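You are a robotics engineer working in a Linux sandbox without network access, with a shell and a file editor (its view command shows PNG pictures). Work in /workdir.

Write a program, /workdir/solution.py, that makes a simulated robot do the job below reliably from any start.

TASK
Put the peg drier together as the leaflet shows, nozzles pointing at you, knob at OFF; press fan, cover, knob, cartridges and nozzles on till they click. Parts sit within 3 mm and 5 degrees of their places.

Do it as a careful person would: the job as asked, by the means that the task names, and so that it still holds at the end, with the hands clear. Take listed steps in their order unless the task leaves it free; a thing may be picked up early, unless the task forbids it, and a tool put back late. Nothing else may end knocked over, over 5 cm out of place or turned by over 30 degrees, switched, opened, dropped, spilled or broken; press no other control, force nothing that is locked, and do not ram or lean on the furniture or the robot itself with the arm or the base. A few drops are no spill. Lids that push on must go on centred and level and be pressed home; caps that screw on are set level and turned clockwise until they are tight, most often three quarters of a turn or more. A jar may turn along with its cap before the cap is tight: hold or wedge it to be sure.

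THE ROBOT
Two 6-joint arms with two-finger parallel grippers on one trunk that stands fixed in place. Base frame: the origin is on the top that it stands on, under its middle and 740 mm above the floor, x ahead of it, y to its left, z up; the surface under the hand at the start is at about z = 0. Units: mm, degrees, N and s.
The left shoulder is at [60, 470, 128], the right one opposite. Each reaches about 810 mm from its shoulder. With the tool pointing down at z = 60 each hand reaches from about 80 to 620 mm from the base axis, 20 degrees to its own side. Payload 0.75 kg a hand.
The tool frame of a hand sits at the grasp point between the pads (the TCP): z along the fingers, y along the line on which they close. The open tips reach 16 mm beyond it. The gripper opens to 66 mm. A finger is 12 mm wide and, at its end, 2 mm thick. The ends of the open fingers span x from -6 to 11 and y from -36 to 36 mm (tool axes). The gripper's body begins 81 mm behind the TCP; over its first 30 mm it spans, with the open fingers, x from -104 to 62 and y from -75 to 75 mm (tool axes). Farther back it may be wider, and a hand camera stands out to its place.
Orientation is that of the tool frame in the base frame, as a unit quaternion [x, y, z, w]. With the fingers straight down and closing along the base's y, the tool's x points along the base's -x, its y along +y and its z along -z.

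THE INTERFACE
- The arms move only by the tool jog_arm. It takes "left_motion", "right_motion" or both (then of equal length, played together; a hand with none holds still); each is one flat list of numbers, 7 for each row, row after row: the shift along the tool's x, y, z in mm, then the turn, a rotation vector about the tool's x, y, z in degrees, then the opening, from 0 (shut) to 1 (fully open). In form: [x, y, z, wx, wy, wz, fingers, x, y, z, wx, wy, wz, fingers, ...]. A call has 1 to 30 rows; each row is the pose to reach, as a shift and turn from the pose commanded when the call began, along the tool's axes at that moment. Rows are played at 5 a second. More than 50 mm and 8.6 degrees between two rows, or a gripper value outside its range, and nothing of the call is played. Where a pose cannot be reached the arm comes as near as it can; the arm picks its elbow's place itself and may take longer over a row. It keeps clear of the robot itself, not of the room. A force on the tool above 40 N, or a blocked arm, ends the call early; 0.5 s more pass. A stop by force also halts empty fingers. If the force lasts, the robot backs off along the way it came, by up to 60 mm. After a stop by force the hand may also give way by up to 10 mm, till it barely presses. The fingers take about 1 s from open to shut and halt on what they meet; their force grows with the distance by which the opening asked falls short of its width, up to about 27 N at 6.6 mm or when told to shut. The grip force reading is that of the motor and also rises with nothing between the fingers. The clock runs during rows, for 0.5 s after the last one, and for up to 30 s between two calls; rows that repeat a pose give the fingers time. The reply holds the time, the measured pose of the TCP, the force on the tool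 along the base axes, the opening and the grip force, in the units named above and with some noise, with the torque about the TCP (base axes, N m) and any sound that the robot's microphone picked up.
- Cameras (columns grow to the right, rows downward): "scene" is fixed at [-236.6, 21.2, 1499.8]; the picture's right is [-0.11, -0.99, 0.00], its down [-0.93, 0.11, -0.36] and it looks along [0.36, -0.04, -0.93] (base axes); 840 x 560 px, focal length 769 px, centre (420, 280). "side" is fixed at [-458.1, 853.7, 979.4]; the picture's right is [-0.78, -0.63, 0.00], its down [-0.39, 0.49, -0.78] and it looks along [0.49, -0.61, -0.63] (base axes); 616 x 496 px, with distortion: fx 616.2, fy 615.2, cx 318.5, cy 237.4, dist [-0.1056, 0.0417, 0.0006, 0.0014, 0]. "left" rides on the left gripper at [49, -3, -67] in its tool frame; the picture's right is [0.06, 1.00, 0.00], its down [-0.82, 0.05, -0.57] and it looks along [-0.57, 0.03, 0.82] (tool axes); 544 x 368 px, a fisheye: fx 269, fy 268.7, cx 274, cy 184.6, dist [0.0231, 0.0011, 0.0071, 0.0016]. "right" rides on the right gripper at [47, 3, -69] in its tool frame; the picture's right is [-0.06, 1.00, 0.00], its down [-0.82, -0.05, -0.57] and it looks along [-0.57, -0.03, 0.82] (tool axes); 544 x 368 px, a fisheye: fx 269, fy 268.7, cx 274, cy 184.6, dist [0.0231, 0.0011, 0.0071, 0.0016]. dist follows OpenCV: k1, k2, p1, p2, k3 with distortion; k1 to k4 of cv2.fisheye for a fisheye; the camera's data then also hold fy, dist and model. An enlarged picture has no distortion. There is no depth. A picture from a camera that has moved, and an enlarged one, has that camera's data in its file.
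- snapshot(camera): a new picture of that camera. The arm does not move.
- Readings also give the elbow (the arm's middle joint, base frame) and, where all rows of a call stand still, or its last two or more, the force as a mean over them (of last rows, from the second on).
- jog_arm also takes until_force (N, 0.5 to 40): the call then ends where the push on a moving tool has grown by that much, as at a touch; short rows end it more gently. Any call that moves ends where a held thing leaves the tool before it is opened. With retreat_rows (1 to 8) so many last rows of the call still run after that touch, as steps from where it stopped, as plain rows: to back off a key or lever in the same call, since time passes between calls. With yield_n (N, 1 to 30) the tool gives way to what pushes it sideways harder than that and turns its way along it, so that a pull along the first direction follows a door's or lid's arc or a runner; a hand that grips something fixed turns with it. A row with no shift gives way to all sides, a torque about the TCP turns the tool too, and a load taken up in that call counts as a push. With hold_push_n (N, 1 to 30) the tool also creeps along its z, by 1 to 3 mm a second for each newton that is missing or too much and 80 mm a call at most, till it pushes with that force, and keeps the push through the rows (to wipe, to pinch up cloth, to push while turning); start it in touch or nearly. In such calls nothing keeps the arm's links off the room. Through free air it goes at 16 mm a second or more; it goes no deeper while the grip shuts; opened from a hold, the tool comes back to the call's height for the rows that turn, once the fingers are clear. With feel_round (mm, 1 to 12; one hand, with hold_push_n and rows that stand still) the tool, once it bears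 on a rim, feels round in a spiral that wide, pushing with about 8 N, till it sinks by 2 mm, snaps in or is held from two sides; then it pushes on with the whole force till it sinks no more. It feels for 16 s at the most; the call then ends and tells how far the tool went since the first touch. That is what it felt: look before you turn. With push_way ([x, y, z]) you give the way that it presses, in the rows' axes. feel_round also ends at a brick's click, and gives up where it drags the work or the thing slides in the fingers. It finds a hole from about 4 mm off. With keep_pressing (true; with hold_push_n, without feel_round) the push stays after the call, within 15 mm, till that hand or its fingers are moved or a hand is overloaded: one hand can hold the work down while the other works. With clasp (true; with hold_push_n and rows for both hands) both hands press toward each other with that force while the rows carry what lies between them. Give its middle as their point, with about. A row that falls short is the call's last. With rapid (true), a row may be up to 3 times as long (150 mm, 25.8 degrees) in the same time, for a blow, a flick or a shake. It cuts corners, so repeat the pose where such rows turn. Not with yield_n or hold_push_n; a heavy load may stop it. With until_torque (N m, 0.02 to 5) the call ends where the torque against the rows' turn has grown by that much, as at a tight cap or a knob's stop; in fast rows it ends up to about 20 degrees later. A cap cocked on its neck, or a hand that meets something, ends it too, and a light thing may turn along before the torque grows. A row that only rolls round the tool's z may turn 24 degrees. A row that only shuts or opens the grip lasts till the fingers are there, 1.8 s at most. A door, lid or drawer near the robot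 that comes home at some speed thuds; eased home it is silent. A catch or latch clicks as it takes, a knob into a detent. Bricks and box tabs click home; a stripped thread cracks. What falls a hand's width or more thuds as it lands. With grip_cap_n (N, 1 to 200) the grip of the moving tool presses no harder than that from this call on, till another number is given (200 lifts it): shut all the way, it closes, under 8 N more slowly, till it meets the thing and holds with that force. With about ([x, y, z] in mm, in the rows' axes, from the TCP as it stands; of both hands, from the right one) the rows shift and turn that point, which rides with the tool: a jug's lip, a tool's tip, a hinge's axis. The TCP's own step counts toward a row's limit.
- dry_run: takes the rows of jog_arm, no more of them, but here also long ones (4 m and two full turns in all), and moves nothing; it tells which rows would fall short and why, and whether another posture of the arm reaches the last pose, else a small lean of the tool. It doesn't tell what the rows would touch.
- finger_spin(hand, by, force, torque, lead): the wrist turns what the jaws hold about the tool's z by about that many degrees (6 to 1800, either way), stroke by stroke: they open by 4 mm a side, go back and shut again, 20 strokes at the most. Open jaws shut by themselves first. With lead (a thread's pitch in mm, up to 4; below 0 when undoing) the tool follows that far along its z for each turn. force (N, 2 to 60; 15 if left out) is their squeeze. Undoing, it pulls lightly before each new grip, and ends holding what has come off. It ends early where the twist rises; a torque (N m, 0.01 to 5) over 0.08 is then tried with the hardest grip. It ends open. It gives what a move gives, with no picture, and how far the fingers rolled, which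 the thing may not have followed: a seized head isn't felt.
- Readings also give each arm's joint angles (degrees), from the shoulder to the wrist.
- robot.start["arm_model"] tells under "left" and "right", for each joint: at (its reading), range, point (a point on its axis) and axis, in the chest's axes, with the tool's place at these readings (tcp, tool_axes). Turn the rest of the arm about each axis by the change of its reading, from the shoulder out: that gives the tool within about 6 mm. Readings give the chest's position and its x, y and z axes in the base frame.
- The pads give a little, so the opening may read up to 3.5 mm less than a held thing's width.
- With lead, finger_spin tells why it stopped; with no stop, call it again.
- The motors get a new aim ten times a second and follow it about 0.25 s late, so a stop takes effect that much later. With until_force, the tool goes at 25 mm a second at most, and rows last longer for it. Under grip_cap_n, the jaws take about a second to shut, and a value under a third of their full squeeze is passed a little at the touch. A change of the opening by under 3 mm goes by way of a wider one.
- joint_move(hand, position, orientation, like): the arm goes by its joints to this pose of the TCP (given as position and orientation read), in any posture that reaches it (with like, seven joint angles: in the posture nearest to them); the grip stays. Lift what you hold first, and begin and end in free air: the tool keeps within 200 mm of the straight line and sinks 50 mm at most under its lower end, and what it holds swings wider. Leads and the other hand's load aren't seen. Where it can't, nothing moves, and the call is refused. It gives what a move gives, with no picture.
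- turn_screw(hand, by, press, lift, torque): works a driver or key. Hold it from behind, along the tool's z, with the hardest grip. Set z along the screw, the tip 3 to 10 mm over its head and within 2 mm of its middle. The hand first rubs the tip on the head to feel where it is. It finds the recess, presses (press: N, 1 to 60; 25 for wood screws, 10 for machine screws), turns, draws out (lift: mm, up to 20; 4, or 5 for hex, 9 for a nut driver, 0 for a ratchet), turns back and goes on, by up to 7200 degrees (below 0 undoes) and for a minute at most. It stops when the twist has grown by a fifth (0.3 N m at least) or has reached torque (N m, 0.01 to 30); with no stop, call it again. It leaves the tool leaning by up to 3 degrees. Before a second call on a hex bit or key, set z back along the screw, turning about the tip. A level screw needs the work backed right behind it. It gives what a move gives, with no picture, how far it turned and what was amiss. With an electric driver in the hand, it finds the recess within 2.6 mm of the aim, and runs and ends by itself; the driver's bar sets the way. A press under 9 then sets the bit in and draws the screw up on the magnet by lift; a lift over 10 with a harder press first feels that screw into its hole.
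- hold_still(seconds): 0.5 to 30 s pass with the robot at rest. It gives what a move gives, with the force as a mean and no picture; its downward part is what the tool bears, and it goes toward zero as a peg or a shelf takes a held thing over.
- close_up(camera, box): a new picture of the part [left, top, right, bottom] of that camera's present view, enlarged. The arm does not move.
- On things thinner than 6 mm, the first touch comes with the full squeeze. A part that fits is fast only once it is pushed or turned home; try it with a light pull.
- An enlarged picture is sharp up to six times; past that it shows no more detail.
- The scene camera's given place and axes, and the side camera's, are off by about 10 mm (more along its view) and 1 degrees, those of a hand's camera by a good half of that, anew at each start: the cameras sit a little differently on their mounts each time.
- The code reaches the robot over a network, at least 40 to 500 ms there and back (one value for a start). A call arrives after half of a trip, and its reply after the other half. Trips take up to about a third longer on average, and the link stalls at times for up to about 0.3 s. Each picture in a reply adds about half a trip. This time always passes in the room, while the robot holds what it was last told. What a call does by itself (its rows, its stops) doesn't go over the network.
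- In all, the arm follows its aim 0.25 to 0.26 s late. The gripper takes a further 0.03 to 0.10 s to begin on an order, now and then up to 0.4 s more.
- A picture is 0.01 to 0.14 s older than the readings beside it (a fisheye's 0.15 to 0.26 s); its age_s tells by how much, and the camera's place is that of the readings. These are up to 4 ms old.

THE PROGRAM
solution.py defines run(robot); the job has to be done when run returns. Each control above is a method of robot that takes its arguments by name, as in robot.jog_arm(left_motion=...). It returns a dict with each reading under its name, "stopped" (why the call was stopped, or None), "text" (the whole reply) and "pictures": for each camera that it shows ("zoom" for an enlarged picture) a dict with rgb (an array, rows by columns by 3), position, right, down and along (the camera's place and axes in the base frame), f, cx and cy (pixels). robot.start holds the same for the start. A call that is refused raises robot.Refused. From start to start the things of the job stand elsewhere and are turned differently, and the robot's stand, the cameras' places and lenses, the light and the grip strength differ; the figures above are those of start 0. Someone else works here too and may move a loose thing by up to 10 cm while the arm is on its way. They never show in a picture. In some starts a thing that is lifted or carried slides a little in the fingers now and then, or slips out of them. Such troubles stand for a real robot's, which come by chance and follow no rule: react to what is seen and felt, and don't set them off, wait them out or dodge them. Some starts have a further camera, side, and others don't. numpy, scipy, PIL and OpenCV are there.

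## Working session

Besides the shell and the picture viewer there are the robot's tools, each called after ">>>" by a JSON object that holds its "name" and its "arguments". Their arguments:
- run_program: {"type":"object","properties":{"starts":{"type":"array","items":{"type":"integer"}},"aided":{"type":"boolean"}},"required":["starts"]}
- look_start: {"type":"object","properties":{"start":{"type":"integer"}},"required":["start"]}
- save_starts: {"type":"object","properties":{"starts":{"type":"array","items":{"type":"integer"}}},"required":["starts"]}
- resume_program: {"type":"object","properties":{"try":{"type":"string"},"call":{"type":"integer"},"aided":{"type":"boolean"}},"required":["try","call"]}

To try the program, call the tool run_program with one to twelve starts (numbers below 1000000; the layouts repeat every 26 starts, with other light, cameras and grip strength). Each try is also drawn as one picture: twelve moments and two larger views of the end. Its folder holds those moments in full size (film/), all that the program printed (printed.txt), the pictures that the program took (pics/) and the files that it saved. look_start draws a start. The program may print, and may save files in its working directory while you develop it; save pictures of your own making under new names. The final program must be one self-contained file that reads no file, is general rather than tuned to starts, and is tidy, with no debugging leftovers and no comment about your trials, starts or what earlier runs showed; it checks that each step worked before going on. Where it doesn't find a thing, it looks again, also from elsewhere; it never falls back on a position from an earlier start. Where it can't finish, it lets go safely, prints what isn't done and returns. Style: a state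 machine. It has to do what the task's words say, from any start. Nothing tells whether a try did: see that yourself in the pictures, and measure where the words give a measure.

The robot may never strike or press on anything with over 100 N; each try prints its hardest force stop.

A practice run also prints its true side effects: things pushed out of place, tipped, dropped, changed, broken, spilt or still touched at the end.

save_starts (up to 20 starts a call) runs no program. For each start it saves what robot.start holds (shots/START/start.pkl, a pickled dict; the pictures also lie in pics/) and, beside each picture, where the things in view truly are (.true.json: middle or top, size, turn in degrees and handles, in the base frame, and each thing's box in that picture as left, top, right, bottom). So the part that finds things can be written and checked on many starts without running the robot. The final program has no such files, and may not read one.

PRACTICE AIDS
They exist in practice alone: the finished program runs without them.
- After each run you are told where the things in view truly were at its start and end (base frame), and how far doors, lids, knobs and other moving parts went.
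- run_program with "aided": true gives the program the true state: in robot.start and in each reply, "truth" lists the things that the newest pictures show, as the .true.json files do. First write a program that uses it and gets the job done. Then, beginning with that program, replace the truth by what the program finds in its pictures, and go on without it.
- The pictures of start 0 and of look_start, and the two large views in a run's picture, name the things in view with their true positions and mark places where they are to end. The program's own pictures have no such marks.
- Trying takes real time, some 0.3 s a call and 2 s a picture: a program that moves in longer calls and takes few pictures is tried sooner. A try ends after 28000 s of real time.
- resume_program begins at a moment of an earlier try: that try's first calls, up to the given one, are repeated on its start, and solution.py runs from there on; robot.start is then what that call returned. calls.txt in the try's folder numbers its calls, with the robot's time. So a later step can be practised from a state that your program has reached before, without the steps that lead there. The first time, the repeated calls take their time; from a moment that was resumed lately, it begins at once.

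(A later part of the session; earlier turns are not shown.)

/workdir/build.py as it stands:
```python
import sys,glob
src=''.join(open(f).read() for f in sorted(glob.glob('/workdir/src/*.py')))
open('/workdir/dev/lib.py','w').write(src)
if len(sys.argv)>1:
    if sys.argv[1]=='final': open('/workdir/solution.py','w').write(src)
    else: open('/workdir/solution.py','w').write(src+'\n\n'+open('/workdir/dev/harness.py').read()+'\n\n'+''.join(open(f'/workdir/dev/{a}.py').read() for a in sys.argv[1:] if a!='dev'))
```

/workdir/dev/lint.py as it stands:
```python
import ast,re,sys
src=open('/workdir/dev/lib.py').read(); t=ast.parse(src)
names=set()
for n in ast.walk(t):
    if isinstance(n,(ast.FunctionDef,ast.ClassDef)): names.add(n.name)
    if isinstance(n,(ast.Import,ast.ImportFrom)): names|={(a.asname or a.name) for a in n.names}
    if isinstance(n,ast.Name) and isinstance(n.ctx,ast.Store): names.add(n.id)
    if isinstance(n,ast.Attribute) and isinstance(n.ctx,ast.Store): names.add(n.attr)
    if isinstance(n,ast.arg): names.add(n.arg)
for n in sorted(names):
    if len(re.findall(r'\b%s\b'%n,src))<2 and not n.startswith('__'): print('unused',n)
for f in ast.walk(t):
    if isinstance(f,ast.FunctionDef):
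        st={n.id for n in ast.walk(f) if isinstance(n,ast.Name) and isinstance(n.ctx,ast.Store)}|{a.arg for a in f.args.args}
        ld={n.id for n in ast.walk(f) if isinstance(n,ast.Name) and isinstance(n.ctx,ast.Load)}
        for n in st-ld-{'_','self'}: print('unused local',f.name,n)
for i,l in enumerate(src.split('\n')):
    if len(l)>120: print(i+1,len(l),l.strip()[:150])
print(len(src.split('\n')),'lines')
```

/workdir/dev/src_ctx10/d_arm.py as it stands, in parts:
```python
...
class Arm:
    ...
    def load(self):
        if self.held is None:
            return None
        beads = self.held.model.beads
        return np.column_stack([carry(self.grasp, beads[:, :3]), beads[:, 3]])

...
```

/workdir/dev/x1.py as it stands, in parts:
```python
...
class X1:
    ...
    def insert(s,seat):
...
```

```bash
cd /workdir; cat src/c_vision.py; cat dev/ph.py
```

```text
# ---------------------------------------------------------------- fitting shapes to pictures

HUES = {"orange": (0.86, 0.51), "red": (1.0, 0.04), "green": (-0.7, 0.71), "teal": (-0.99, -0.1),
        "wood": (0.61, 0.79)}


def camera_pose(picture):
    axes = np.stack([picture["right"], picture["down"], picture["along"]], 1)
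    pose = shift(*picture["position"])
    pose[:3, :3] = Rotation.from_matrix(axes).as_matrix()
    return pose


def white_of(picture):
    """The colour of the bright grey surfaces, which fill most of any wide picture."""
    pixels = picture["rgb"][::4, ::4].reshape(-1, 3).astype(np.float32)
    grey = pixels.mean(1)
    return np.median(pixels[(grey >= np.percentile(grey, 60)) & (grey <= np.percentile(grey, 90))], 0)


def sample(image, pixels):
    """The image's values at an array of pixels."""
    if not pixels.size:
        return np.zeros(pixels.shape[:2])
    x, y = pixels.astype(np.float32).transpose(2, 0, 1)
    return cv2.remap(image, x, y, cv2.INTER_LINEAR, borderMode=cv2.BORDER_CONSTANT)


class View:
    """An undistorted picture, the pose of its camera, and the bodies that may block its sight."""

    def __init__(self, rgb, f, centre, pose, screens=()):
        self.rgb, self.f, self.centre, self.pose, self.screens = rgb, f, centre, pose, list(screens)
        self.size, self.channels = np.array(rgb.shape[1::-1]), {}
        self.known = cv2.erode(np.uint8(rgb[..., 0] > 0), np.ones((7, 7)), borderValue=0)

    @classmethod
    def of(cls, picture, pose, white):
        rgb = picture["rgb"].astype(np.float32) / white
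        rgb = (cv2.GaussianBlur(rgb, (0, 0), 0.8) + 1e-3) * picture.get("known", 1)
        return cls(rgb, picture["f"], np.array([picture["cx"], picture["cy"]]) - 0.5, pose)

    def part(self, pixels, border, shrink=1.0):
        """The part of the view that holds the pixels, made smaller by a factor."""
        low, high = np.floor(pixels.min(0) - border), np.ceil(pixels.max(0) + border)
        rgb = cv2.warpAffine(self.rgb, np.column_stack([np.eye(2), -low]), (high - low).astype(int),
                             flags=cv2.INTER_NEAREST)
        rgb = cv2.resize(rgb, None, fx=shrink, fy=shrink, interpolation=cv2.INTER_AREA)
        return View(rgb, self.f * shrink, (self.centre - low + 0.5) * shrink - 0.5, self.pose, self.screens)

    @property
    def eye(self):
        return place_of(self.pose)

    def depths(self, points):
        return np.maximum((points - self.eye) @ self.pose[:3, Z], 1.0)

    def pixels(self, points):
        return (points - self.eye) @ self.pose[:3, :2] * (self.f / self.depths(points))[..., None] + self.centre

    def shows(self, points):
        return sample(self.known, self.pixels(points)[None])[0] > 0

    def scale_at(self, point):
        """The size of a pixel there."""
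        return self.depths(point) / self.f

    def point_at(self, pixel, height):
        """Where the line of sight through a pixel reaches the given height."""
        ray = self.pose[:3, :3] @ np.append((pixel - self.centre) / self.f, 1)
        return self.eye + ray * (height - self.eye[Z]) / min(ray[Z], -1e-3)

    def channel(self, name):
        """How strongly each pixel shows one of the hues, or else its brightness."""
        if name not in self.channels:
            red, green, blue = cv2.split(self.rgb)
            grey = (red + green + blue) / 3
            if name in HUES:
                u, v = HUES[name]
                along, across = (red - green) * u + (green - blue) * v, (red - green) * v - (green - blue) * u
                self.channels[name] = np.clip((along - 2 * np.abs(across)) / (grey + 0.1), 0, 0.7)
            else:
                self.channels[name] = np.log(grey + 0.15)
        return self.channels[name]

    def silhouette(self, solids, border=0):
        """The pixels that the solids cover, and those within a border."""
        cover = np.zeros(self.size[::-1], np.uint8)
        for solid in solids:
            if self.depths(solid.corners).min() > 1:
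                hull = cv2.convexHull(np.int32(self.pixels(solid.corners).clip(-1e5, 1e5) * 16))
                cv2.fillConvexPoly(cover, hull, 1, shift=4)
        return cv2.dilate(cover, np.ones((2 * int(border) + 1,) * 2)) > 0

    def hidden(self, points, solids, margin):
        """Which of the points lie behind any of the solids."""
        near = points + unit(self.eye - points) * (1 + 2 * max(margin, 0))
        low, high = np.minimum(points.min(0), self.eye) - margin, np.maximum(points.max(0), self.eye) + margin
        hidden = np.zeros(len(points), bool)
        for solid in solids:
            if (solid.high > low).all() and (solid.low < high).all():
                size = norm(solid.high - solid.low) / 2 + 2 * abs(margin)
                close = norm(np.cross((solid.high + solid.low) / 2 - self.eye, unit(near - self.eye))) < size
                hidden[close] |= solid.hides(self.eye, near[close], margin)
        return hidden


def outline(view, model, pose):
    """Evenly spaced points on a thing's outline, and the outline's normals there."""
    cover = np.zeros(view.size[::-1], np.uint8)
    spacing = norm(np.ptp(view.pixels(carry(pose, model.corners)).clip(0, view.size), axis=0)) / 70 + 0.5
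    points, tangents = [], []
    for solid in model.solids:
        corners = carry(pose, solid.corners)
        pixels = view.pixels(corners).clip(-1e4, 1e4)
        order = cv2.convexHull(pixels.astype(np.float32), returnPoints=False)[:, 0]
        cv2.fillConvexPoly(cover, (pixels[order] * 16).astype(np.int32), 1, shift=4)
        order = np.append(order, order[0])
        corners = corners[order]
        sides = np.diff(corners, axis=0)
        ends = np.append(0, norm(np.diff(pixels[order], axis=0)).cumsum())
        stations = np.arange(0.5, ends[-1], max(spacing, ends[-1] / 400))
        index = np.searchsorted(ends, stations) - 1
        points += [corners[index] + sides[index] * ((stations - ends[index]) / np.diff(ends)[index])[:, None]]
        tangents += [sides[index]]
    points = np.vstack(points)
    normals = unit(np.cross(np.vstack(tangents), points - view.eye))
    outside = view.pixels(points) + 2 * unit(normals @ view.pose[:3, :2])
    free = sample(cover, outside[None])[0] == 0
    return points[free], normals[free]


def edges_of(view, model, pose, screened=True):
    """Yields the edges that should show, for each channel, as points and normals from strong to weak."""
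    sets = [(model.shade, *outline(view, model, pose))] if model.shade else []
    for channel, marks in model.marks.items():
        points, across, facing, sight = np.hsplit(posed(pose, marks), [3, 6, 9])
        back = unit(view.eye - points)
        lean = (back * across).sum(1)
        seen = ((back * facing).sum(1) > 0.25) & (lean >= sight[:, 0]) & (lean <= sight[:, 1])
        sets += [(channel, points[seen], unit(np.cross(np.cross(facing, across), back))[seen])]
    for channel, points, normals in sets:
        seen = view.shows(points) if screened and len(points) else np.ones(len(points), bool)
        if screened and seen.any():
            seen[seen] = ~view.hidden(points[seen], view.screens, 1.5)
        if seen.any():
            yield channel, points[seen], normals[seen]


def match_edges(view, model, pose, reach):
    """For each edge point: place, normal, offset to the edge in the picture, its strength and mm per pixel."""
    matches = [np.zeros((0, 9))]
    for channel, points, normals in edges_of(view, model, pose):
        ways = normals @ view.pose[:3, :2]
        scales = view.scale_at(points) * norm(ways)
        span = int(np.clip(reach / np.median(scales), 3, 60))
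        steps = np.arange(-span - 2, span + 3)
        pixels = view.pixels(points)[:, None] + unit(ways)[:, None] * steps[:, None]
        profile = sample(view.channel(channel), pixels.clip(0, view.size - 1))
        drop = profile[:, :-2] - profile[:, 2:]
        if channel == "any":
            drop = np.abs(drop)
        before, peak, after = drop[:, :-2], drop[:, 1:-1], drop[:, 2:]
        steps = steps[2:-2]
        merit = np.sqrt(peak.clip(0)) * np.exp(-0.5 * (steps / (0.7 * span)) ** 2) * (peak >= before) * (peak >= after)
        best = np.arange(len(points)), merit.argmax(1)
        bend = np.minimum(before[best] - 2 * peak[best] + after[best], -1e-6)
        offsets = (steps[best[1]] + (0.5 * (before[best] - after[best]) / bend).clip(-0.5, 0.5)) * scales
        strength = (peak[best] / (0.08 if channel in HUES else 0.05) - 0.25).clip(0, 1) * (merit[best] > 0)
        matches += [np.column_stack([points, normals, offsets, strength, scales])]
    return np.vstack(matches)


def converge(views, model, pivot, local, spread, reach, motion):
    """Matches edges and corrects the pose in turn, within an ever shorter reach."""
    prior, pose, agreement = np.diag(1 / spread ** 2), pivot @ pose_of(motion) @ local, 0.0
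    for width in [*np.geomspace(reach, 1.0, 2 + int(np.log2(reach) * 1.5)), 1.0]:
        matches = np.vstack([match_edges(view, model, pose, width) for view in views])
        if len(matches) < 12:
            return pose, 0.0
        points, normals, (offsets, strength, scales) = matches[:, :3], matches[:, 3:6], matches[:, 6:].T
        normals = normals @ pivot[:3, :3]
        slopes = np.hstack([normals, np.radians(np.cross(carry(inv(pivot), points) - motion[:3], normals))])
        noise = np.hypot(0.15, 0.4 * scales)
        trust = strength / noise ** 2 * min(1.0, 40 * len(views) / len(matches))
        step = np.zeros(6)
        for slack in (1.0, 0.5, 0.3, 0.2):
            weights = trust / (1 + ((slopes @ step - offsets) / np.maximum(slack * width, 1.5 * noise)) ** 2) ** 2
            step = np.linalg.solve(slopes.T * weights @ slopes + prior, slopes.T @ (weights * offsets) - prior @ motion)
        motion = motion + step
        pose = pivot @ pose_of(motion) @ local
        agreement = np.mean(strength * (np.abs(slopes @ step - offsets) < np.hypot(0.5, scales)))
    return pose, agreement


def best_of(fits):
    return max(fits, key=itemgetter(1))


def fit(views, model, pose, spread, reach, pivot=None, tries=5):
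    """Moves a pose till the model's edges lie on those in the views; gives it, and the share that do.

    `spread` tells how far the pose may be off along and about the axes of `pivot`, which is upright and in
    the thing's middle if left out. Edges are first sought within `reach`, from up to `tries` first guesses.
    """
    if pivot is None:
        pivot = shift(*carry(pose, [model.middle])[0])
    spread, best = np.asarray(spread, float), (pose, 0.0)
    scatter = np.minimum(spread, [reach] * 3 + [np.degrees(reach / model.radius)] * 3)
    guesses = np.vstack([np.zeros(6), np.random.default_rng(0).normal(size=(tries - 1, 6)) * scatter * 0.7])
    for guess in guesses:
        best = best_of([best, converge(views, model, pivot, inv(pivot) @ pose, spread, reach, guess)])
        if best[1] > 0.93:
            break
    return best


def doubled(ways):
    """Directions in a picture with their angles doubled, so that opposite ones become the same."""
    x, y = ways[..., X], ways[..., Y]
    return np.stack([x * x - y * y, 2 * x * y], -1) / (np.hypot(x, y)[..., None] + 1e-6)


def search(view, model, poses, radius, blanks=()):
    """Slides each pose over the table, up to `radius`, to where it fits best; gives them best first.

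    Edges that lie on any of the solids in `blanks` do not count.
    """
    middles = carry(poses, [model.middle])[:, 0]
    scale = view.scale_at(middles[0])
    shrink = min(1.0, scale / np.clip(model.radius / 40, 0.8, 2.5))
    span = int(radius / scale * shrink) + 1
    corners = view.pixels(carry(poses, model.corners[::1 + len(model.corners) // 60])).reshape(-1, 2)
    small = view.part(corners.clip(-view.size / 2, 1.5 * view.size), (span + 4) / shrink, shrink)
    counted, fields, ranked = small.known & ~small.silhouette(blanks, 2), {}, []
    for pose, middle in zip(poses, middles):
        scores, count = np.zeros((2 * span + 1,) * 2), 0
        for channel, points, normals in edges_of(small, model, pose, screened=False):
            if channel not in fields:
                slope = np.dstack(np.gradient(cv2.GaussianBlur(small.channel(channel), (0, 0), 0.8))[::-1])
                fall = -slope * (counted / (norm(slope) + 0.025))[..., None]
                fields[channel] = np.float32(doubled(fall) if channel == "any" else fall)
            stencil = np.zeros((*(small.size[::-1] - 2 * span), 2), np.float32)
            ways = unit(normals @ view.pose[:3, :2])
            x, y = (small.pixels(points).round() - span).clip(0, small.size - 2 * span - 1).astype(int).T
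            np.add.at(stencil, (y, x), doubled(ways) if channel == "any" else ways)
            scores, count = scores + cv2.matchTemplate(fields[channel], stencil, cv2.TM_CCORR), count + len(points)
        _, best, _, slide = cv2.minMaxLoc(scores)
        moved = small.point_at(small.pixels(middle) + slide - span, middle[Z])
        ranked += [(best / (count + 20), shift(*(moved - middle)) @ pose)]
    return [pose for _, pose in sorted(ranked, key=lambda entry: -entry[0])]
"""merits of real tubes/filters and of the best phantom when one more is wanted; cases cached in dev/ph_cases.pkl"""
import sys,glob,json,time,re,os; sys.path.insert(0,'/workdir/dev')
from dbg import *; import lib
M={m.name:m for m in [*HOLDS,BASE]}
NAMES={'air filter':FILTER,'riser tube':TUBE}
np.set_printoptions(precision=0)
def cases():
    out=[]
    for d in sorted(glob.glob('/workdir/runs/02[234]_start*')):
        fs=sorted(glob.glob(d+'/fits/*_survey.pkl')); v=unpack(fs[0]); w=World(); w.base.pose=v.items[-1][1]; w.find_fixtures(v)
        fix=(w.table.pose,w.leaflet.pose,w.rack.pose); fills=[]; cur=None
        for l in open(d+'/log.txt'):
            m=re.match(r'  == \w+ (\w+) .* seat \[(.*)\] cpu',l)
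            if m: cur=(m[1],np.array(m[2].split(),float))
            if l.startswith('CHECK'): st='C'
            elif l.startswith('PLAN') and cur and st=='C': fills.append((int(l.split('#')[1].split()[0]),cur)); cur=None; st=''
            elif l[0].isalpha(): st=''
        seen=set()
        for f in fs:
            n=int(f.split('/')[-1][:4]); done=[c for k,c in fills if k<=n]; big=os.path.getsize(f)>3e5
            key=(len(done),big,0 if big else n%7)
            if key in seen: continue
            seen.add(key); out.append((f,fix,done,f==fs[0]))
    return out
def world(case):
    f,fix,done,first=case; v=unpack(f); w=World(); w.table.pose,w.leaflet.pose,w.rack.pose=fix; w.base.pose=v.items[-1][1]
    for name,p in done:
        for s in w.seats:
            if s.model.name==name and norm(place_of(s.pose)-p)<3: s.filled=True
    n=int(f.split('start')[1].split('/')[0])%26
    tr=json.load(open(glob.glob(f'/workdir/shots/{n}/pics/*scene*.true.json')[0])); tr=tr if isinstance(tr,list) else tr['things']
    w.loose=[Thing(M[k],p) for k,p in v.items[:-1]]
    return v,w,[t for t in tr if t['name'] in NAMES]
if __name__=='__main__':
    if not os.path.exists('/workdir/dev/ph_cases.pkl'): pickle.dump(cases(),open('/workdir/dev/ph_cases.pkl','wb'))
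    C=pickle.load(open('/workdir/dev/ph_cases.pkl','rb')); k=int(sys.argv[1]); res=[]
    for i,c in enumerate(C):
        if i%2!=k: continue
        v,w,tr=world(c); old=[t for t in w.loose if t.model in(TUBE,FILTER)]; w.loose=[t for t in w.loose if t not in old]
        w.missing=lambda m:{TUBE:len([t for t in old if t.model is TUBE])+1,FILTER:1+any(t.model is FILTER for t in old)}.get(m,0)-sum(t.model is m for t in w.loose if m in(TUBE,FILTER))
        p0=World.patches; ME={}; keep=[]
        def p1(s,*a):
            r=p0(s,*a); keep.append(r); ME.update({id(t):me for fd in r for me,t in fd.values()}); return r
        World.patches=p1; n0=len(w.loose); t0=time.time(); w.find_parts(v); World.patches=p0
        for t in w.loose[n0:]:
            d=min([norm(t.middle-x['centre']) for x in tr if NAMES[x['name']] is t.model])
            res.append((i,c[0][14:].replace('/fits','')[:-11],v.size[0]>700,t.model.name,ME[id(t)],t.pose,d,t.middle,tilt_of(t.pose),time.time()-t0))
    pickle.dump(res,open(f'/workdir/dev/ph_{k}.pkl','wb')); print(len(C),len(res))
```

```bash
cd /workdir; cat src/b_models.py
```

```text
# ---------------------------------------------------------------- shapes of the parts

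def mark(points, across, sight=(-1.0, 1.0)):
    """Edge points on an upward face: place, way from strong to weak, face normal and range of sight."""
    count = len(points)
    return np.hstack([points, across, np.tile([0, 0, 1.0], (count, 1)), np.tile(sight, (count, 1))])


def circle(x, y, z, radius, outward=1, sight=(-1.0, 1.0)):
    ways = ring(1.0, count=int(np.clip(2.5 * radius, 20, 44)))
    return mark([x, y, z] + radius * ways, outward * ways, sight)


def rectangle(x, y, z, half_x, half_y, outward=1, sight=(-1.0, 1.0), spacing=2.5):
    points, ways = [], []
    for side, (depth, length) in enumerate([(half_x, half_y), (half_y, half_x)] * 2):
        pose = shift(x, y, z) @ turn(Z, 90 * side)
        along = np.linspace(-0.85, 0.85, max(2, int(2 * length / spacing))) * length
        points += [carry(pose, [(depth, a, 0) for a in along])]
        ways += [outward * pose[:3, X]] * len(along)
    return mark(np.vstack(points), np.array(ways), sight)


def posed(pose, marks):
    spin = pose[:3, :3].T
    return np.hstack([carry(pose, marks[:, :3]), marks[:, 3:6] @ spin, marks[:, 6:9] @ spin, marks[:, 9:]])


class Model:
    """A thing's shape, with its origin under its middle: convex bodies, and edges that show on them.

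    `shade` names the picture channel in which the outline shows; `marks` maps channels to further edges.
    `period` is the turn after which it looks the same (0 if round). `lies` gives the ways it can lie on its
    side and `propped` the ways it may lean on something, each as a spin about its own axis and a tilt.
    """

    def __init__(self, name, shade, solids, period=360, lies=(), propped=(), **marks):
        self.name, self.shade, self.solids, self.period = name, shade, solids, period
        self.marks = {channel: np.vstack(edges) for channel, edges in marks.items()}
        self.corners = np.vstack([solid.corners for solid in solids])
        low, high = self.corners.min(0), self.corners.max(0)
        self.middle, self.height, self.radius = (low + high) / 2, high[Z], norm(high - low) / 2
        self.beads = np.vstack([solid.beads() for solid in solids])
        self.rests = [self.resting(turn(Y, tilt) @ turn(Z, spin)) for spin, tilt in [(0, 0), *lies, *propped]]
        self.lies = self.rests[1:1 + len(lies)]

    def resting(self, pose, floor=0.0, place=(0, 0)):
        """The pose moved so that the thing touches the floor with its middle over the place."""
        x, y = place - carry(pose, [self.middle])[0, :2]
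        return shift(x, y, floor - carry(pose, self.corners)[:, Z].min()) @ pose


def rounded_block(half_x, half_y, height, edge):
    cuts = [(a, b, c) for a, b, c in product((0, edge), repeat=3) if a + b + c == 2 * edge]
    return Solid([(i * (half_x - a), j * (half_y - b), height / 2 + k * (height / 2 - c))
                  for a, b, c in cuts for i, j, k in product((-1, 1), repeat=3)])


def nozzle_model():
    """A cup that tapers along a curve to a mouth, which looks along -y."""
    ahead, heights, leans, radii = np.array([(-0.4, 28.1, -1, 15.65), (0.9, 38.7, 11, 15.75), (3.15, 46.15, 18, 15.65),
                                             (7.5, 54.7, 24, 15), (13, 61.25, 42.5, 14.3), (19.8, 68.2, 42.5, 13.2),
                                             (30.15, 76.05, 51.6, 11.8)]).T
    poses = shift(0, -ahead, heights) @ turn(X, leans)
    rings = [carry(pose, ring(radius, count=24)) for pose, radius in zip(poses, radii)]
    solids = [lathe((16.62, 0), (16.62, 29.8))] + [Solid(np.vstack(pair)) for pair in zip(rings, rings[1:])]
    return Model("nozzle", "orange", solids, lies=[(11, 90), (169, 90), (270, 105)],
                 bright=[posed(poses[-1], circle(0, 0, 0.1, 8.87, -1))])


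DECK = 62.0
SOCKETS = [(-120, 50), (-120, -50), (120, 50), (120, -50)]
BAYS = [(-58.1, -4.5), (58.1, -4.5)]
WELL, PIN = (0, 45), (0, -52)
LABELS = np.array([(-30.5, -52, 0), (30.5, -52, 0), (0, -82.5, 0), (0, -21, 0)])


def base_model():
    """The base, with its origin on the deck and its front toward -y."""
    far, near = (0.2, 1), (-1, -0.25)
    solids = [block((-160, 160), (-95, 95), (-DECK, 0)), lathe((3, 0), (3, 10)).at(shift(*PIN))]
    edges = [rectangle(0, 0, 0, 160, 95, -1, (0.02, 1), 6), circle(*WELL, 0, 26.2, -1, far)]
    for x, y in SOCKETS:
        solids += [lathe((16.5, 0), (16.5, 7)).at(shift(x, y))]
        edges += [circle(x, y, 7, 16.5, 1, far), circle(x, y, 7, 13.3, -1, (-0.3, 1)), circle(x, y, 0, 16.5, -1, near)]
    for x, y in BAYS:
        solids += [block((x - 12, x + 12), (y - 18.5, y + 18.5), (0, 14))]
        edges += [rectangle(x, y, 14, 12, 18.5, 1, far, 4), rectangle(x, y, 14, 9.5, 15.5, -1, far, 4),
                  rectangle(x, y, 0, 12, 18.5, -1, near, 4)]
    return Model("base", None, solids, bright=edges)


def leaflet_model():
    """The leaflet on its wedge, with its origin under its lower edge."""
    face = shift(z=1) @ turn(X, 60)
    wedge = Solid([(x, y, z) for x in (-212, 212) for y, z in ((0, 0), (152, 265), (190, 265), (190, 0))])
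    cells = np.array([(x, 184.5, 0) for x in range(-95, 200, 8)])
    prints = [rectangle(101, 45.5, 0, 57.5, 34.3, -1, spacing=5), mark(cells, np.tile([0, 1, 0], (len(cells), 1)))]
    return Model("leaflet", None, [wedge], any=[posed(face, rectangle(0, 152, 0, 211.5, 152, spacing=12))],
                 bright=[posed(face, marks) for marks in prints])


def rack_model():
    places = (-90, -30, 30, 90)
    solids = [block((-120, 120), (-70, 73), (0, 8)), block((-120, 120), (13, 73), (8, 32))]
    solids += [lathe((11.5, 8), (11.5, 24)).at(shift(x, -40)) for x in places]
    return Model("rack", "wood", solids, bright=[circle(x, 43, 32, 14, -1) for x in places])


TABLE = Model("table", None, [block((-400, 400), (-600, 600), (-40, 0))],
              bright=[rectangle(0, 0, 0, 400, 600, spacing=12)])
LEAFLET, RACK, BASE = leaflet_model(), rack_model(), base_model()
COLLAR = Model("collar", None, [lathe((16.5, 0), (16.5, 7))], 0, teal=[circle(0, 0, 7, 16.5, -1, (0.15, 1))],
               bright=[circle(0, 0, 7, 13.3, -1, (-0.3, 1))])
FAN = Model("fan", "red", [lathe((21, 0), (21, 2.4)), lathe((6.9, 2.4), (6.9, 31), (6.2, 32))], 0, [(0, 116)])
FILTER = Model("filter", "any", [lathe((25.5, 0), (25.5, 26))], 0, [(0, 90)],
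               bright=[circle(0, 0, 24.8, 10.9), circle(0, 0, 26, 25.5, -1)])
COVER = Model("cover", "teal", [lathe((29.55, 0), (29.55, 23.7), (28.6, 24.6))], 0, [(0, 90)],
              bright=[circle(0, 0, 25, r + 1.15 * way, -way) for r in (6.9, 11.9, 16.9, 21.9) for way in (-1, 1)])
CARTRIDGE = Model("cartridge", "green", [rounded_block(9.05, 15.05, 40, 0.6)], 180, [(0, 90), (90, 90)],
                  bright=[posed(turn(Z, side) @ turn(X, 90), rectangle(0, z, 9, 10.5, 1.05, -1, (-0.7, 0.7)))
                          for side in (90, 270) for z in (21.3, 25.7, 30.0, 34.4)])
KNOB = Model("knob", "orange", [lathe((16.25, 0), (16.4, 16), (15.6, 19), (14.2, 20))], 360, [(0, 90)],
             orange=[rectangle(0, 8.3, 20, 1.65, 6.3, -1, spacing=0.8)])
TRAY = Model("tray", "teal", [block((-29, 29), (-85, 85), (0, 16))], 180,
             teal=[circle(0, y, 2, 17.5, -1) for y in (-50, 50)])
TUBE = Model("tube", "any", [lathe((12, 0), (13, 1.5), (13, 27)), lathe((21, 27), (21, 30)),
                             lathe((15.05, 30), (15.05, 145)), lathe((13.05, 145), (13.05, 160.2), (11, 162.5))],
             0, [(0, 93)], [(0, 65), (0, 115)], bright=[circle(0, 0, 163, 9.4, -1)])
NOZZLE = nozzle_model()


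@dataclass(eq=False)
class Thing:
    model: Model
    pose: np.ndarray
    examined: bool = False

    def solids(self):
        return [solid.at(self.pose) for solid in self.model.solids]

    @property
    def middle(self):
        return carry(self.pose, [self.model.middle])[0]

    @property
    def upright(self):
        return tilt_of(self.pose) < 10

    @property
    def corners(self):
        return carry(self.pose, self.model.corners)

    def gap(self, solids):
        """The room between the thing and the solids, up to 40 mm; `pose` may hold several poses."""
        return clearance(carry(self.pose, self.model.beads[:, :3]), self.model.beads[:, 3], solids, 40)


def solids_of(things):
    return [solid for thing in things for solid in thing.solids()]


@dataclass(eq=False)
class Seat:
    """A part's place on the base; `entry` is how far above it the part first meets something."""
    model: Model
    pose: np.ndarray
    entry: float
    clicks: bool
    filled: bool = False

    @property
    def slack(self):
        """The height up to which a part that goes no deeper counts as home."""
        return min(0.6 * self.entry, 8)


def leaflet_steps():
    """The seats in the leaflet's order, grouped into steps within which the order is free."""
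    return [[Seat(FAN, shift(*WELL, -20), 12.5, True)],
            [Seat(FILTER, shift(*WELL, -7), 6, False)],
            [Seat(COVER, shift(*WELL), 19, True)],
            [Seat(CARTRIDGE, shift(*bay), 14, True) for bay in BAYS],
            [Seat(KNOB, shift(*PIN), 10, True)],
            [Seat(TRAY, shift(x), 7, False) for x in (-120, 120)],
            [Seat(TUBE, shift(*socket, -20), 27, False) for socket in SOCKETS],
            [Seat(NOZZLE, shift(*socket, 125), 18, True) for socket in SOCKETS]]
```

```bash
cd /workdir; export OMP_NUM_THREADS=1; python build.py dev; python dev/lint.py | head -30; cat > dev/ph2.py <<'E'
import sys,pickle; sys.path.insert(0,'/workdir/dev')
import numpy as np
R=pickle.load(open('dev/ph_0.pkl','rb'))+pickle.load(open('dev/ph_1.pkl','rb'))
print(len(R))
for sc in (True,False):
  for nm in ('tube','filter'):
    r=[x for x in R if x[2]==sc and x[3]==nm]
    real=[x for x in r if x[6]<25]; oth=[x for x in r if x[6]>=25]
    print('scene' if sc else 'hand',nm,len(real),len(oth))
    if real: print('  real merits pct',np.percentile([x[4] for x in real],[0,2,5,10,25,50,75]).round(2))
    print('  low real',[(x[1],round(x[4],2),int(x[8])) for x in sorted(real,key=lambda x:x[4])[:8]])
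    for lab,sel in (('upright',lambda x:x[8]<10),('lying',lambda x:x[8]>=10)):
        o=[x for x in oth if sel(x)]; rl=[x for x in real if sel(x)]
        if o: print('  other',lab,len(o),np.percentile([x[4] for x in o],[0,25,50,75,90,100]).round(2))
        if rl: print('  real',lab,len(rl),np.percentile([x[4] for x in rl],[0,25,50,75,90,100]).round(2))
E
python dev/ph2.py
```

```text
unused approach
unused calibrate
unused check
unused correct
unused examine
unused give_up
unused inspect
unused line_up
unused pick
unused plan
unused survey
unused turn_base
1441 122 later = min((HOLDS[TRAY].costs + self.costs(each, HOLDS[TRAY], goal, solids)).min() for each in self.arms)
2178 lines
452
scene tube 231 50
  real merits pct [0.51 0.58 0.63 0.68 0.73 0.81 0.88]
  low real [('023_start54/0076', np.float64(0.51), 0), ('024_start151/0078', np.float64(0.57), 0), ('024_start147/0744', np.float64(0.57), 0), ('022_start4/0077', np.float64(0.58), 0), ('022_start4/0732', np.float64(0.58), 0), ('023_start55/0546', np.float64(0.58), 0), ('023_start58/0076', np.float64(0.6), 0), ('023_start55/0064', np.float64(0.6), 0)]
  other upright 3 [0.5  0.64 0.78 0.82 0.84 0.85]
  real upright 220 [0.51 0.73 0.82 0.88 0.91 0.97]
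  other lying 47 [0.45 0.46 0.48 0.5  0.54 0.78]
  real lying 11 [0.62 0.68 0.74 0.83 0.84 0.87]
scene filter 32 35
  real merits pct [0.82 0.83 0.84 0.85 0.87 0.9  0.94]
  low real [('024_start134/0069', np.float64(0.82), 0), ('024_start139/0074', np.float64(0.83), 0), ('023_start52/0073', np.float64(0.84), 0), ('023_start59/0073', np.float64(0.85), 0), ('023_start57/0069', np.float64(0.85), 0), ('022_start9/0073', np.float64(0.85), 0), ('022_start5/0066', np.float64(0.87), 0), ('022_start24/0072', np.float64(0.87), 0)]
  other upright 32 [0.45 0.49 0.53 0.58 0.59 0.83]
  real upright 32 [0.82 0.87 0.9  0.94 0.97 0.98]
  other lying 3 [0.46 0.47 0.48 0.49 0.49 0.49]
hand tube 21 57
  real merits pct [0.45 0.45 0.45 0.45 0.5  0.68 0.79]
  low real [('024_start146/0087', np.float64(0.45), 0), ('024_start154/0090', np.float64(0.45), 0), ('024_start138/0087', np.float64(0.45), 0), ('024_start142/0488', np.float64(0.48), 0), ('024_start138/0087', np.float64(0.49), 0), ('024_start138/0078', np.float64(0.5), 0), ('024_start146/0081', np.float64(0.55), 0), ('024_start140/0072', np.float64(0.62), 0)]
  other upright 7 [0.45 0.46 0.48 0.51 0.55 0.58]
  real upright 19 [0.45 0.49 0.67 0.79 0.89 0.96]
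  other lying 50 [0.45 0.47 0.49 0.55 0.57 0.59]
  real lying 2 [0.7  0.72 0.74 0.76 0.78 0.79]
hand filter 3 23
  real merits pct [0.49 0.5  0.52 0.55 0.65 0.82 0.84]
  low real [('024_start150/0075', np.float64(0.49), 0), ('024_start147/0081', np.float64(0.82), 0), ('024_start147/0104', np.float64(0.86), 0)]
  other upright 16 [0.45 0.47 0.54 0.58 0.83 0.85]
  real upright 3 [0.49 0.65 0.82 0.84 0.85 0.86]
  other lying 7 [0.45 0.46 0.47 0.47 0.51 0.56]
```

```bash
cd /workdir; export OMP_NUM_THREADS=1; cat > dev/ph3.py <<'E'
import sys,pickle; sys.path.insert(0,'/workdir/dev')
import numpy as np
R=pickle.load(open('dev/ph_0.pkl','rb'))+pickle.load(open('dev/ph_1.pkl','rb'))
np.set_printoptions(precision=0,suppress=True)
def show(x): print('  ',x[0],x[1],'S' if x[2] else 'H',x[3],round(x[4],2),'d',int(x[6]),x[7],'tilt',int(x[8]))
print('others >0.56')
for x in sorted([x for x in R if x[6]>=25 and x[4]>0.56],key=lambda x:(x[3],x[2],-x[4])): show(x)
print('real hand')
for x in sorted([x for x in R if x[6]<25 and not x[2]],key=lambda x:(x[3],x[4])): show(x)
E
python dev/ph3.py
```

```text
others >0.56
   107 024_start147/0233 H filter 0.85 d 301 [379. 450.  13.] tilt 0
   134 024_start154/0262 H filter 0.84 d 340 [331. 118.  75.] tilt 0
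   130 024_start154/0085 H filter 0.83 d 339 [332. 119.  75.] tilt 0
   97 024_start146/0081 H filter 0.59 d 424 [426. -11.  75.] tilt 0
   64 024_start138/0078 H filter 0.58 d 442 [398.   9.  75.] tilt 0
   107 024_start147/0233 H filter 0.56 d 194 [336.  39.  75.] tilt 0
   73 024_start138/1269 H filter 0.56 d 625 [ 514. -140.   26.] tilt 87
   62 024_start134/0069 S filter 0.83 d 171 [242.  50.  75.] tilt 0
   76 024_start140/0063 S filter 0.6 d 404 [261. -98.  75.] tilt 0
   118 024_start150/0072 S filter 0.59 d 346 [ 324. -116.   75.] tilt 0
   116 024_start148/0075 S filter 0.59 d 419 [345.  24.  75.] tilt 0
   0 022_start10/0066 S filter 0.59 d 400 [262. -95.  75.] tilt 0
   14 022_start4/0077 S filter 0.59 d 166 [236.  54.  75.] tilt 0
   36 022_start9/0073 S filter 0.59 d 499 [ 290. -143.   75.] tilt 0
   44 023_start58/0076 S filter 0.59 d 449 [389.  22.  75.] tilt 0
   61 023_start77/0080 S filter 0.58 d 404 [459. -45.  75.] tilt 0
   2 022_start17/0073 S filter 0.58 d 194 [320.  29.  75.] tilt 0
   6 022_start20/0078 S filter 0.58 d 333 [ 323. -103.   75.] tilt 0
   4 022_start18/0073 S filter 0.58 d 418 [346.  24.  75.] tilt 0
   59 023_start74/0073 S filter 0.57 d 370 [320. -41.  75.] tilt 0
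   47 023_start59/0073 S filter 0.56 d 272 [349.   7.  75.] tilt 0
   111 024_start147/0780 H tube 0.59 d 346 [351. 131.  19.] tilt 93
   114 024_start147/0845 H tube 0.58 d 187 [ 413. -321.   25.] tilt 98
   135 024_start154/0270 H tube 0.58 d 250 [ 395. -511.   81.] tilt 0
   34 022_start7/1118 H tube 0.57 d 321 [436.  -7.  39.] tilt 110
   94 024_start145/0747 H tube 0.57 d 240 [ 527. -115.   46.] tilt 115
   73 024_start138/1269 H tube 0.57 d 319 [472.  47.  49.] tilt 62
   89 024_start142/0488 H tube 0.57 d 80 [ 101. -370.   23.] tilt 97
   106 024_start147/0217 H tube 0.57 d 315 [512.   2.  21.] tilt 89
   32 022_start7/1050 H tube 0.56 d 314 [435. -15.  39.] tilt 110
   108 024_start147/0744 S tube 0.85 d 197 [  85. -166.   81.] tilt 0
   11 022_start23/0726 S tube 0.78 d 31 [ 488. -584.   20.] tilt 91
   13 022_start24/0553 S tube 0.78 d 239 [ 399. -492.   81.] tilt 0
   59 023_start74/0073 S tube 0.65 d 28 [ 310. -470.   39.] tilt 110
   60 023_start74/0659 S tube 0.63 d 29 [ 310. -471.   42.] tilt 111
real hand
   119 024_start150/0075 H filter 0.49 d 3 [287. 226.  13.] tilt 0
   104 024_start147/0081 H filter 0.82 d 3 [232. 188.  13.] tilt 0
   105 024_start147/0104 H filter 0.86 d 3 [233. 188.  13.] tilt 0
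   99 024_start146/0087 H tube 0.45 d 11 [ 236. -296.   81.] tilt 0
   131 024_start154/0090 H tube 0.45 d 6 [ 181. -220.   81.] tilt 0
   66 024_start138/0087 H tube 0.45 d 3 [ 489. -268.   81.] tilt 0
   89 024_start142/0488 H tube 0.48 d 8 [ 207. -316.   81.] tilt 0
   66 024_start138/0087 H tube 0.49 d 15 [ 255. -380.   81.] tilt 0
   64 024_start138/0078 H tube 0.5 d 12 [117.  29.  81.] tilt 0
   97 024_start146/0081 H tube 0.55 d 6 [ 212. -158.   81.] tilt 0
   79 024_start140/0072 H tube 0.62 d 6 [ 538. -365.   81.] tilt 0
   66 024_start138/0087 H tube 0.63 d 3 [ 346. -525.   81.] tilt 0
   88 024_start142/0482 H tube 0.67 d 4 [ 290. -587.   81.] tilt 0
   18 022_start5/0296 H tube 0.68 d 3 [ 417. -551.   81.] tilt 0
   77 024_start140/0066 H tube 0.69 d 4 [ 210. -207.   81.] tilt 0
   22 022_start5/0321 H tube 0.7 d 5 [ 277. -600.   23.] tilt 96
   89 024_start142/0488 H tube 0.73 d 2 [124. -45.  81.] tilt 0
   18 022_start5/0296 H tube 0.79 d 2 [ 275. -601.   19.] tilt 92
   130 024_start154/0085 H tube 0.79 d 5 [366. -73.  81.] tilt 0
   119 024_start150/0075 H tube 0.79 d 0 [ 237. -223.   81.] tilt 0
   79 024_start140/0072 H tube 0.88 d 7 [ 273. -481.   81.] tilt 0
   131 024_start154/0090 H tube 0.88 d 2 [ 235. -320.   81.] tilt 0
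   133 024_start154/0096 H tube 0.92 d 6 [ 668. -432.   81.] tilt 0
   121 024_start150/0081 H tube 0.96 d 1 [ 402. -446.   89.] tilt 0
```

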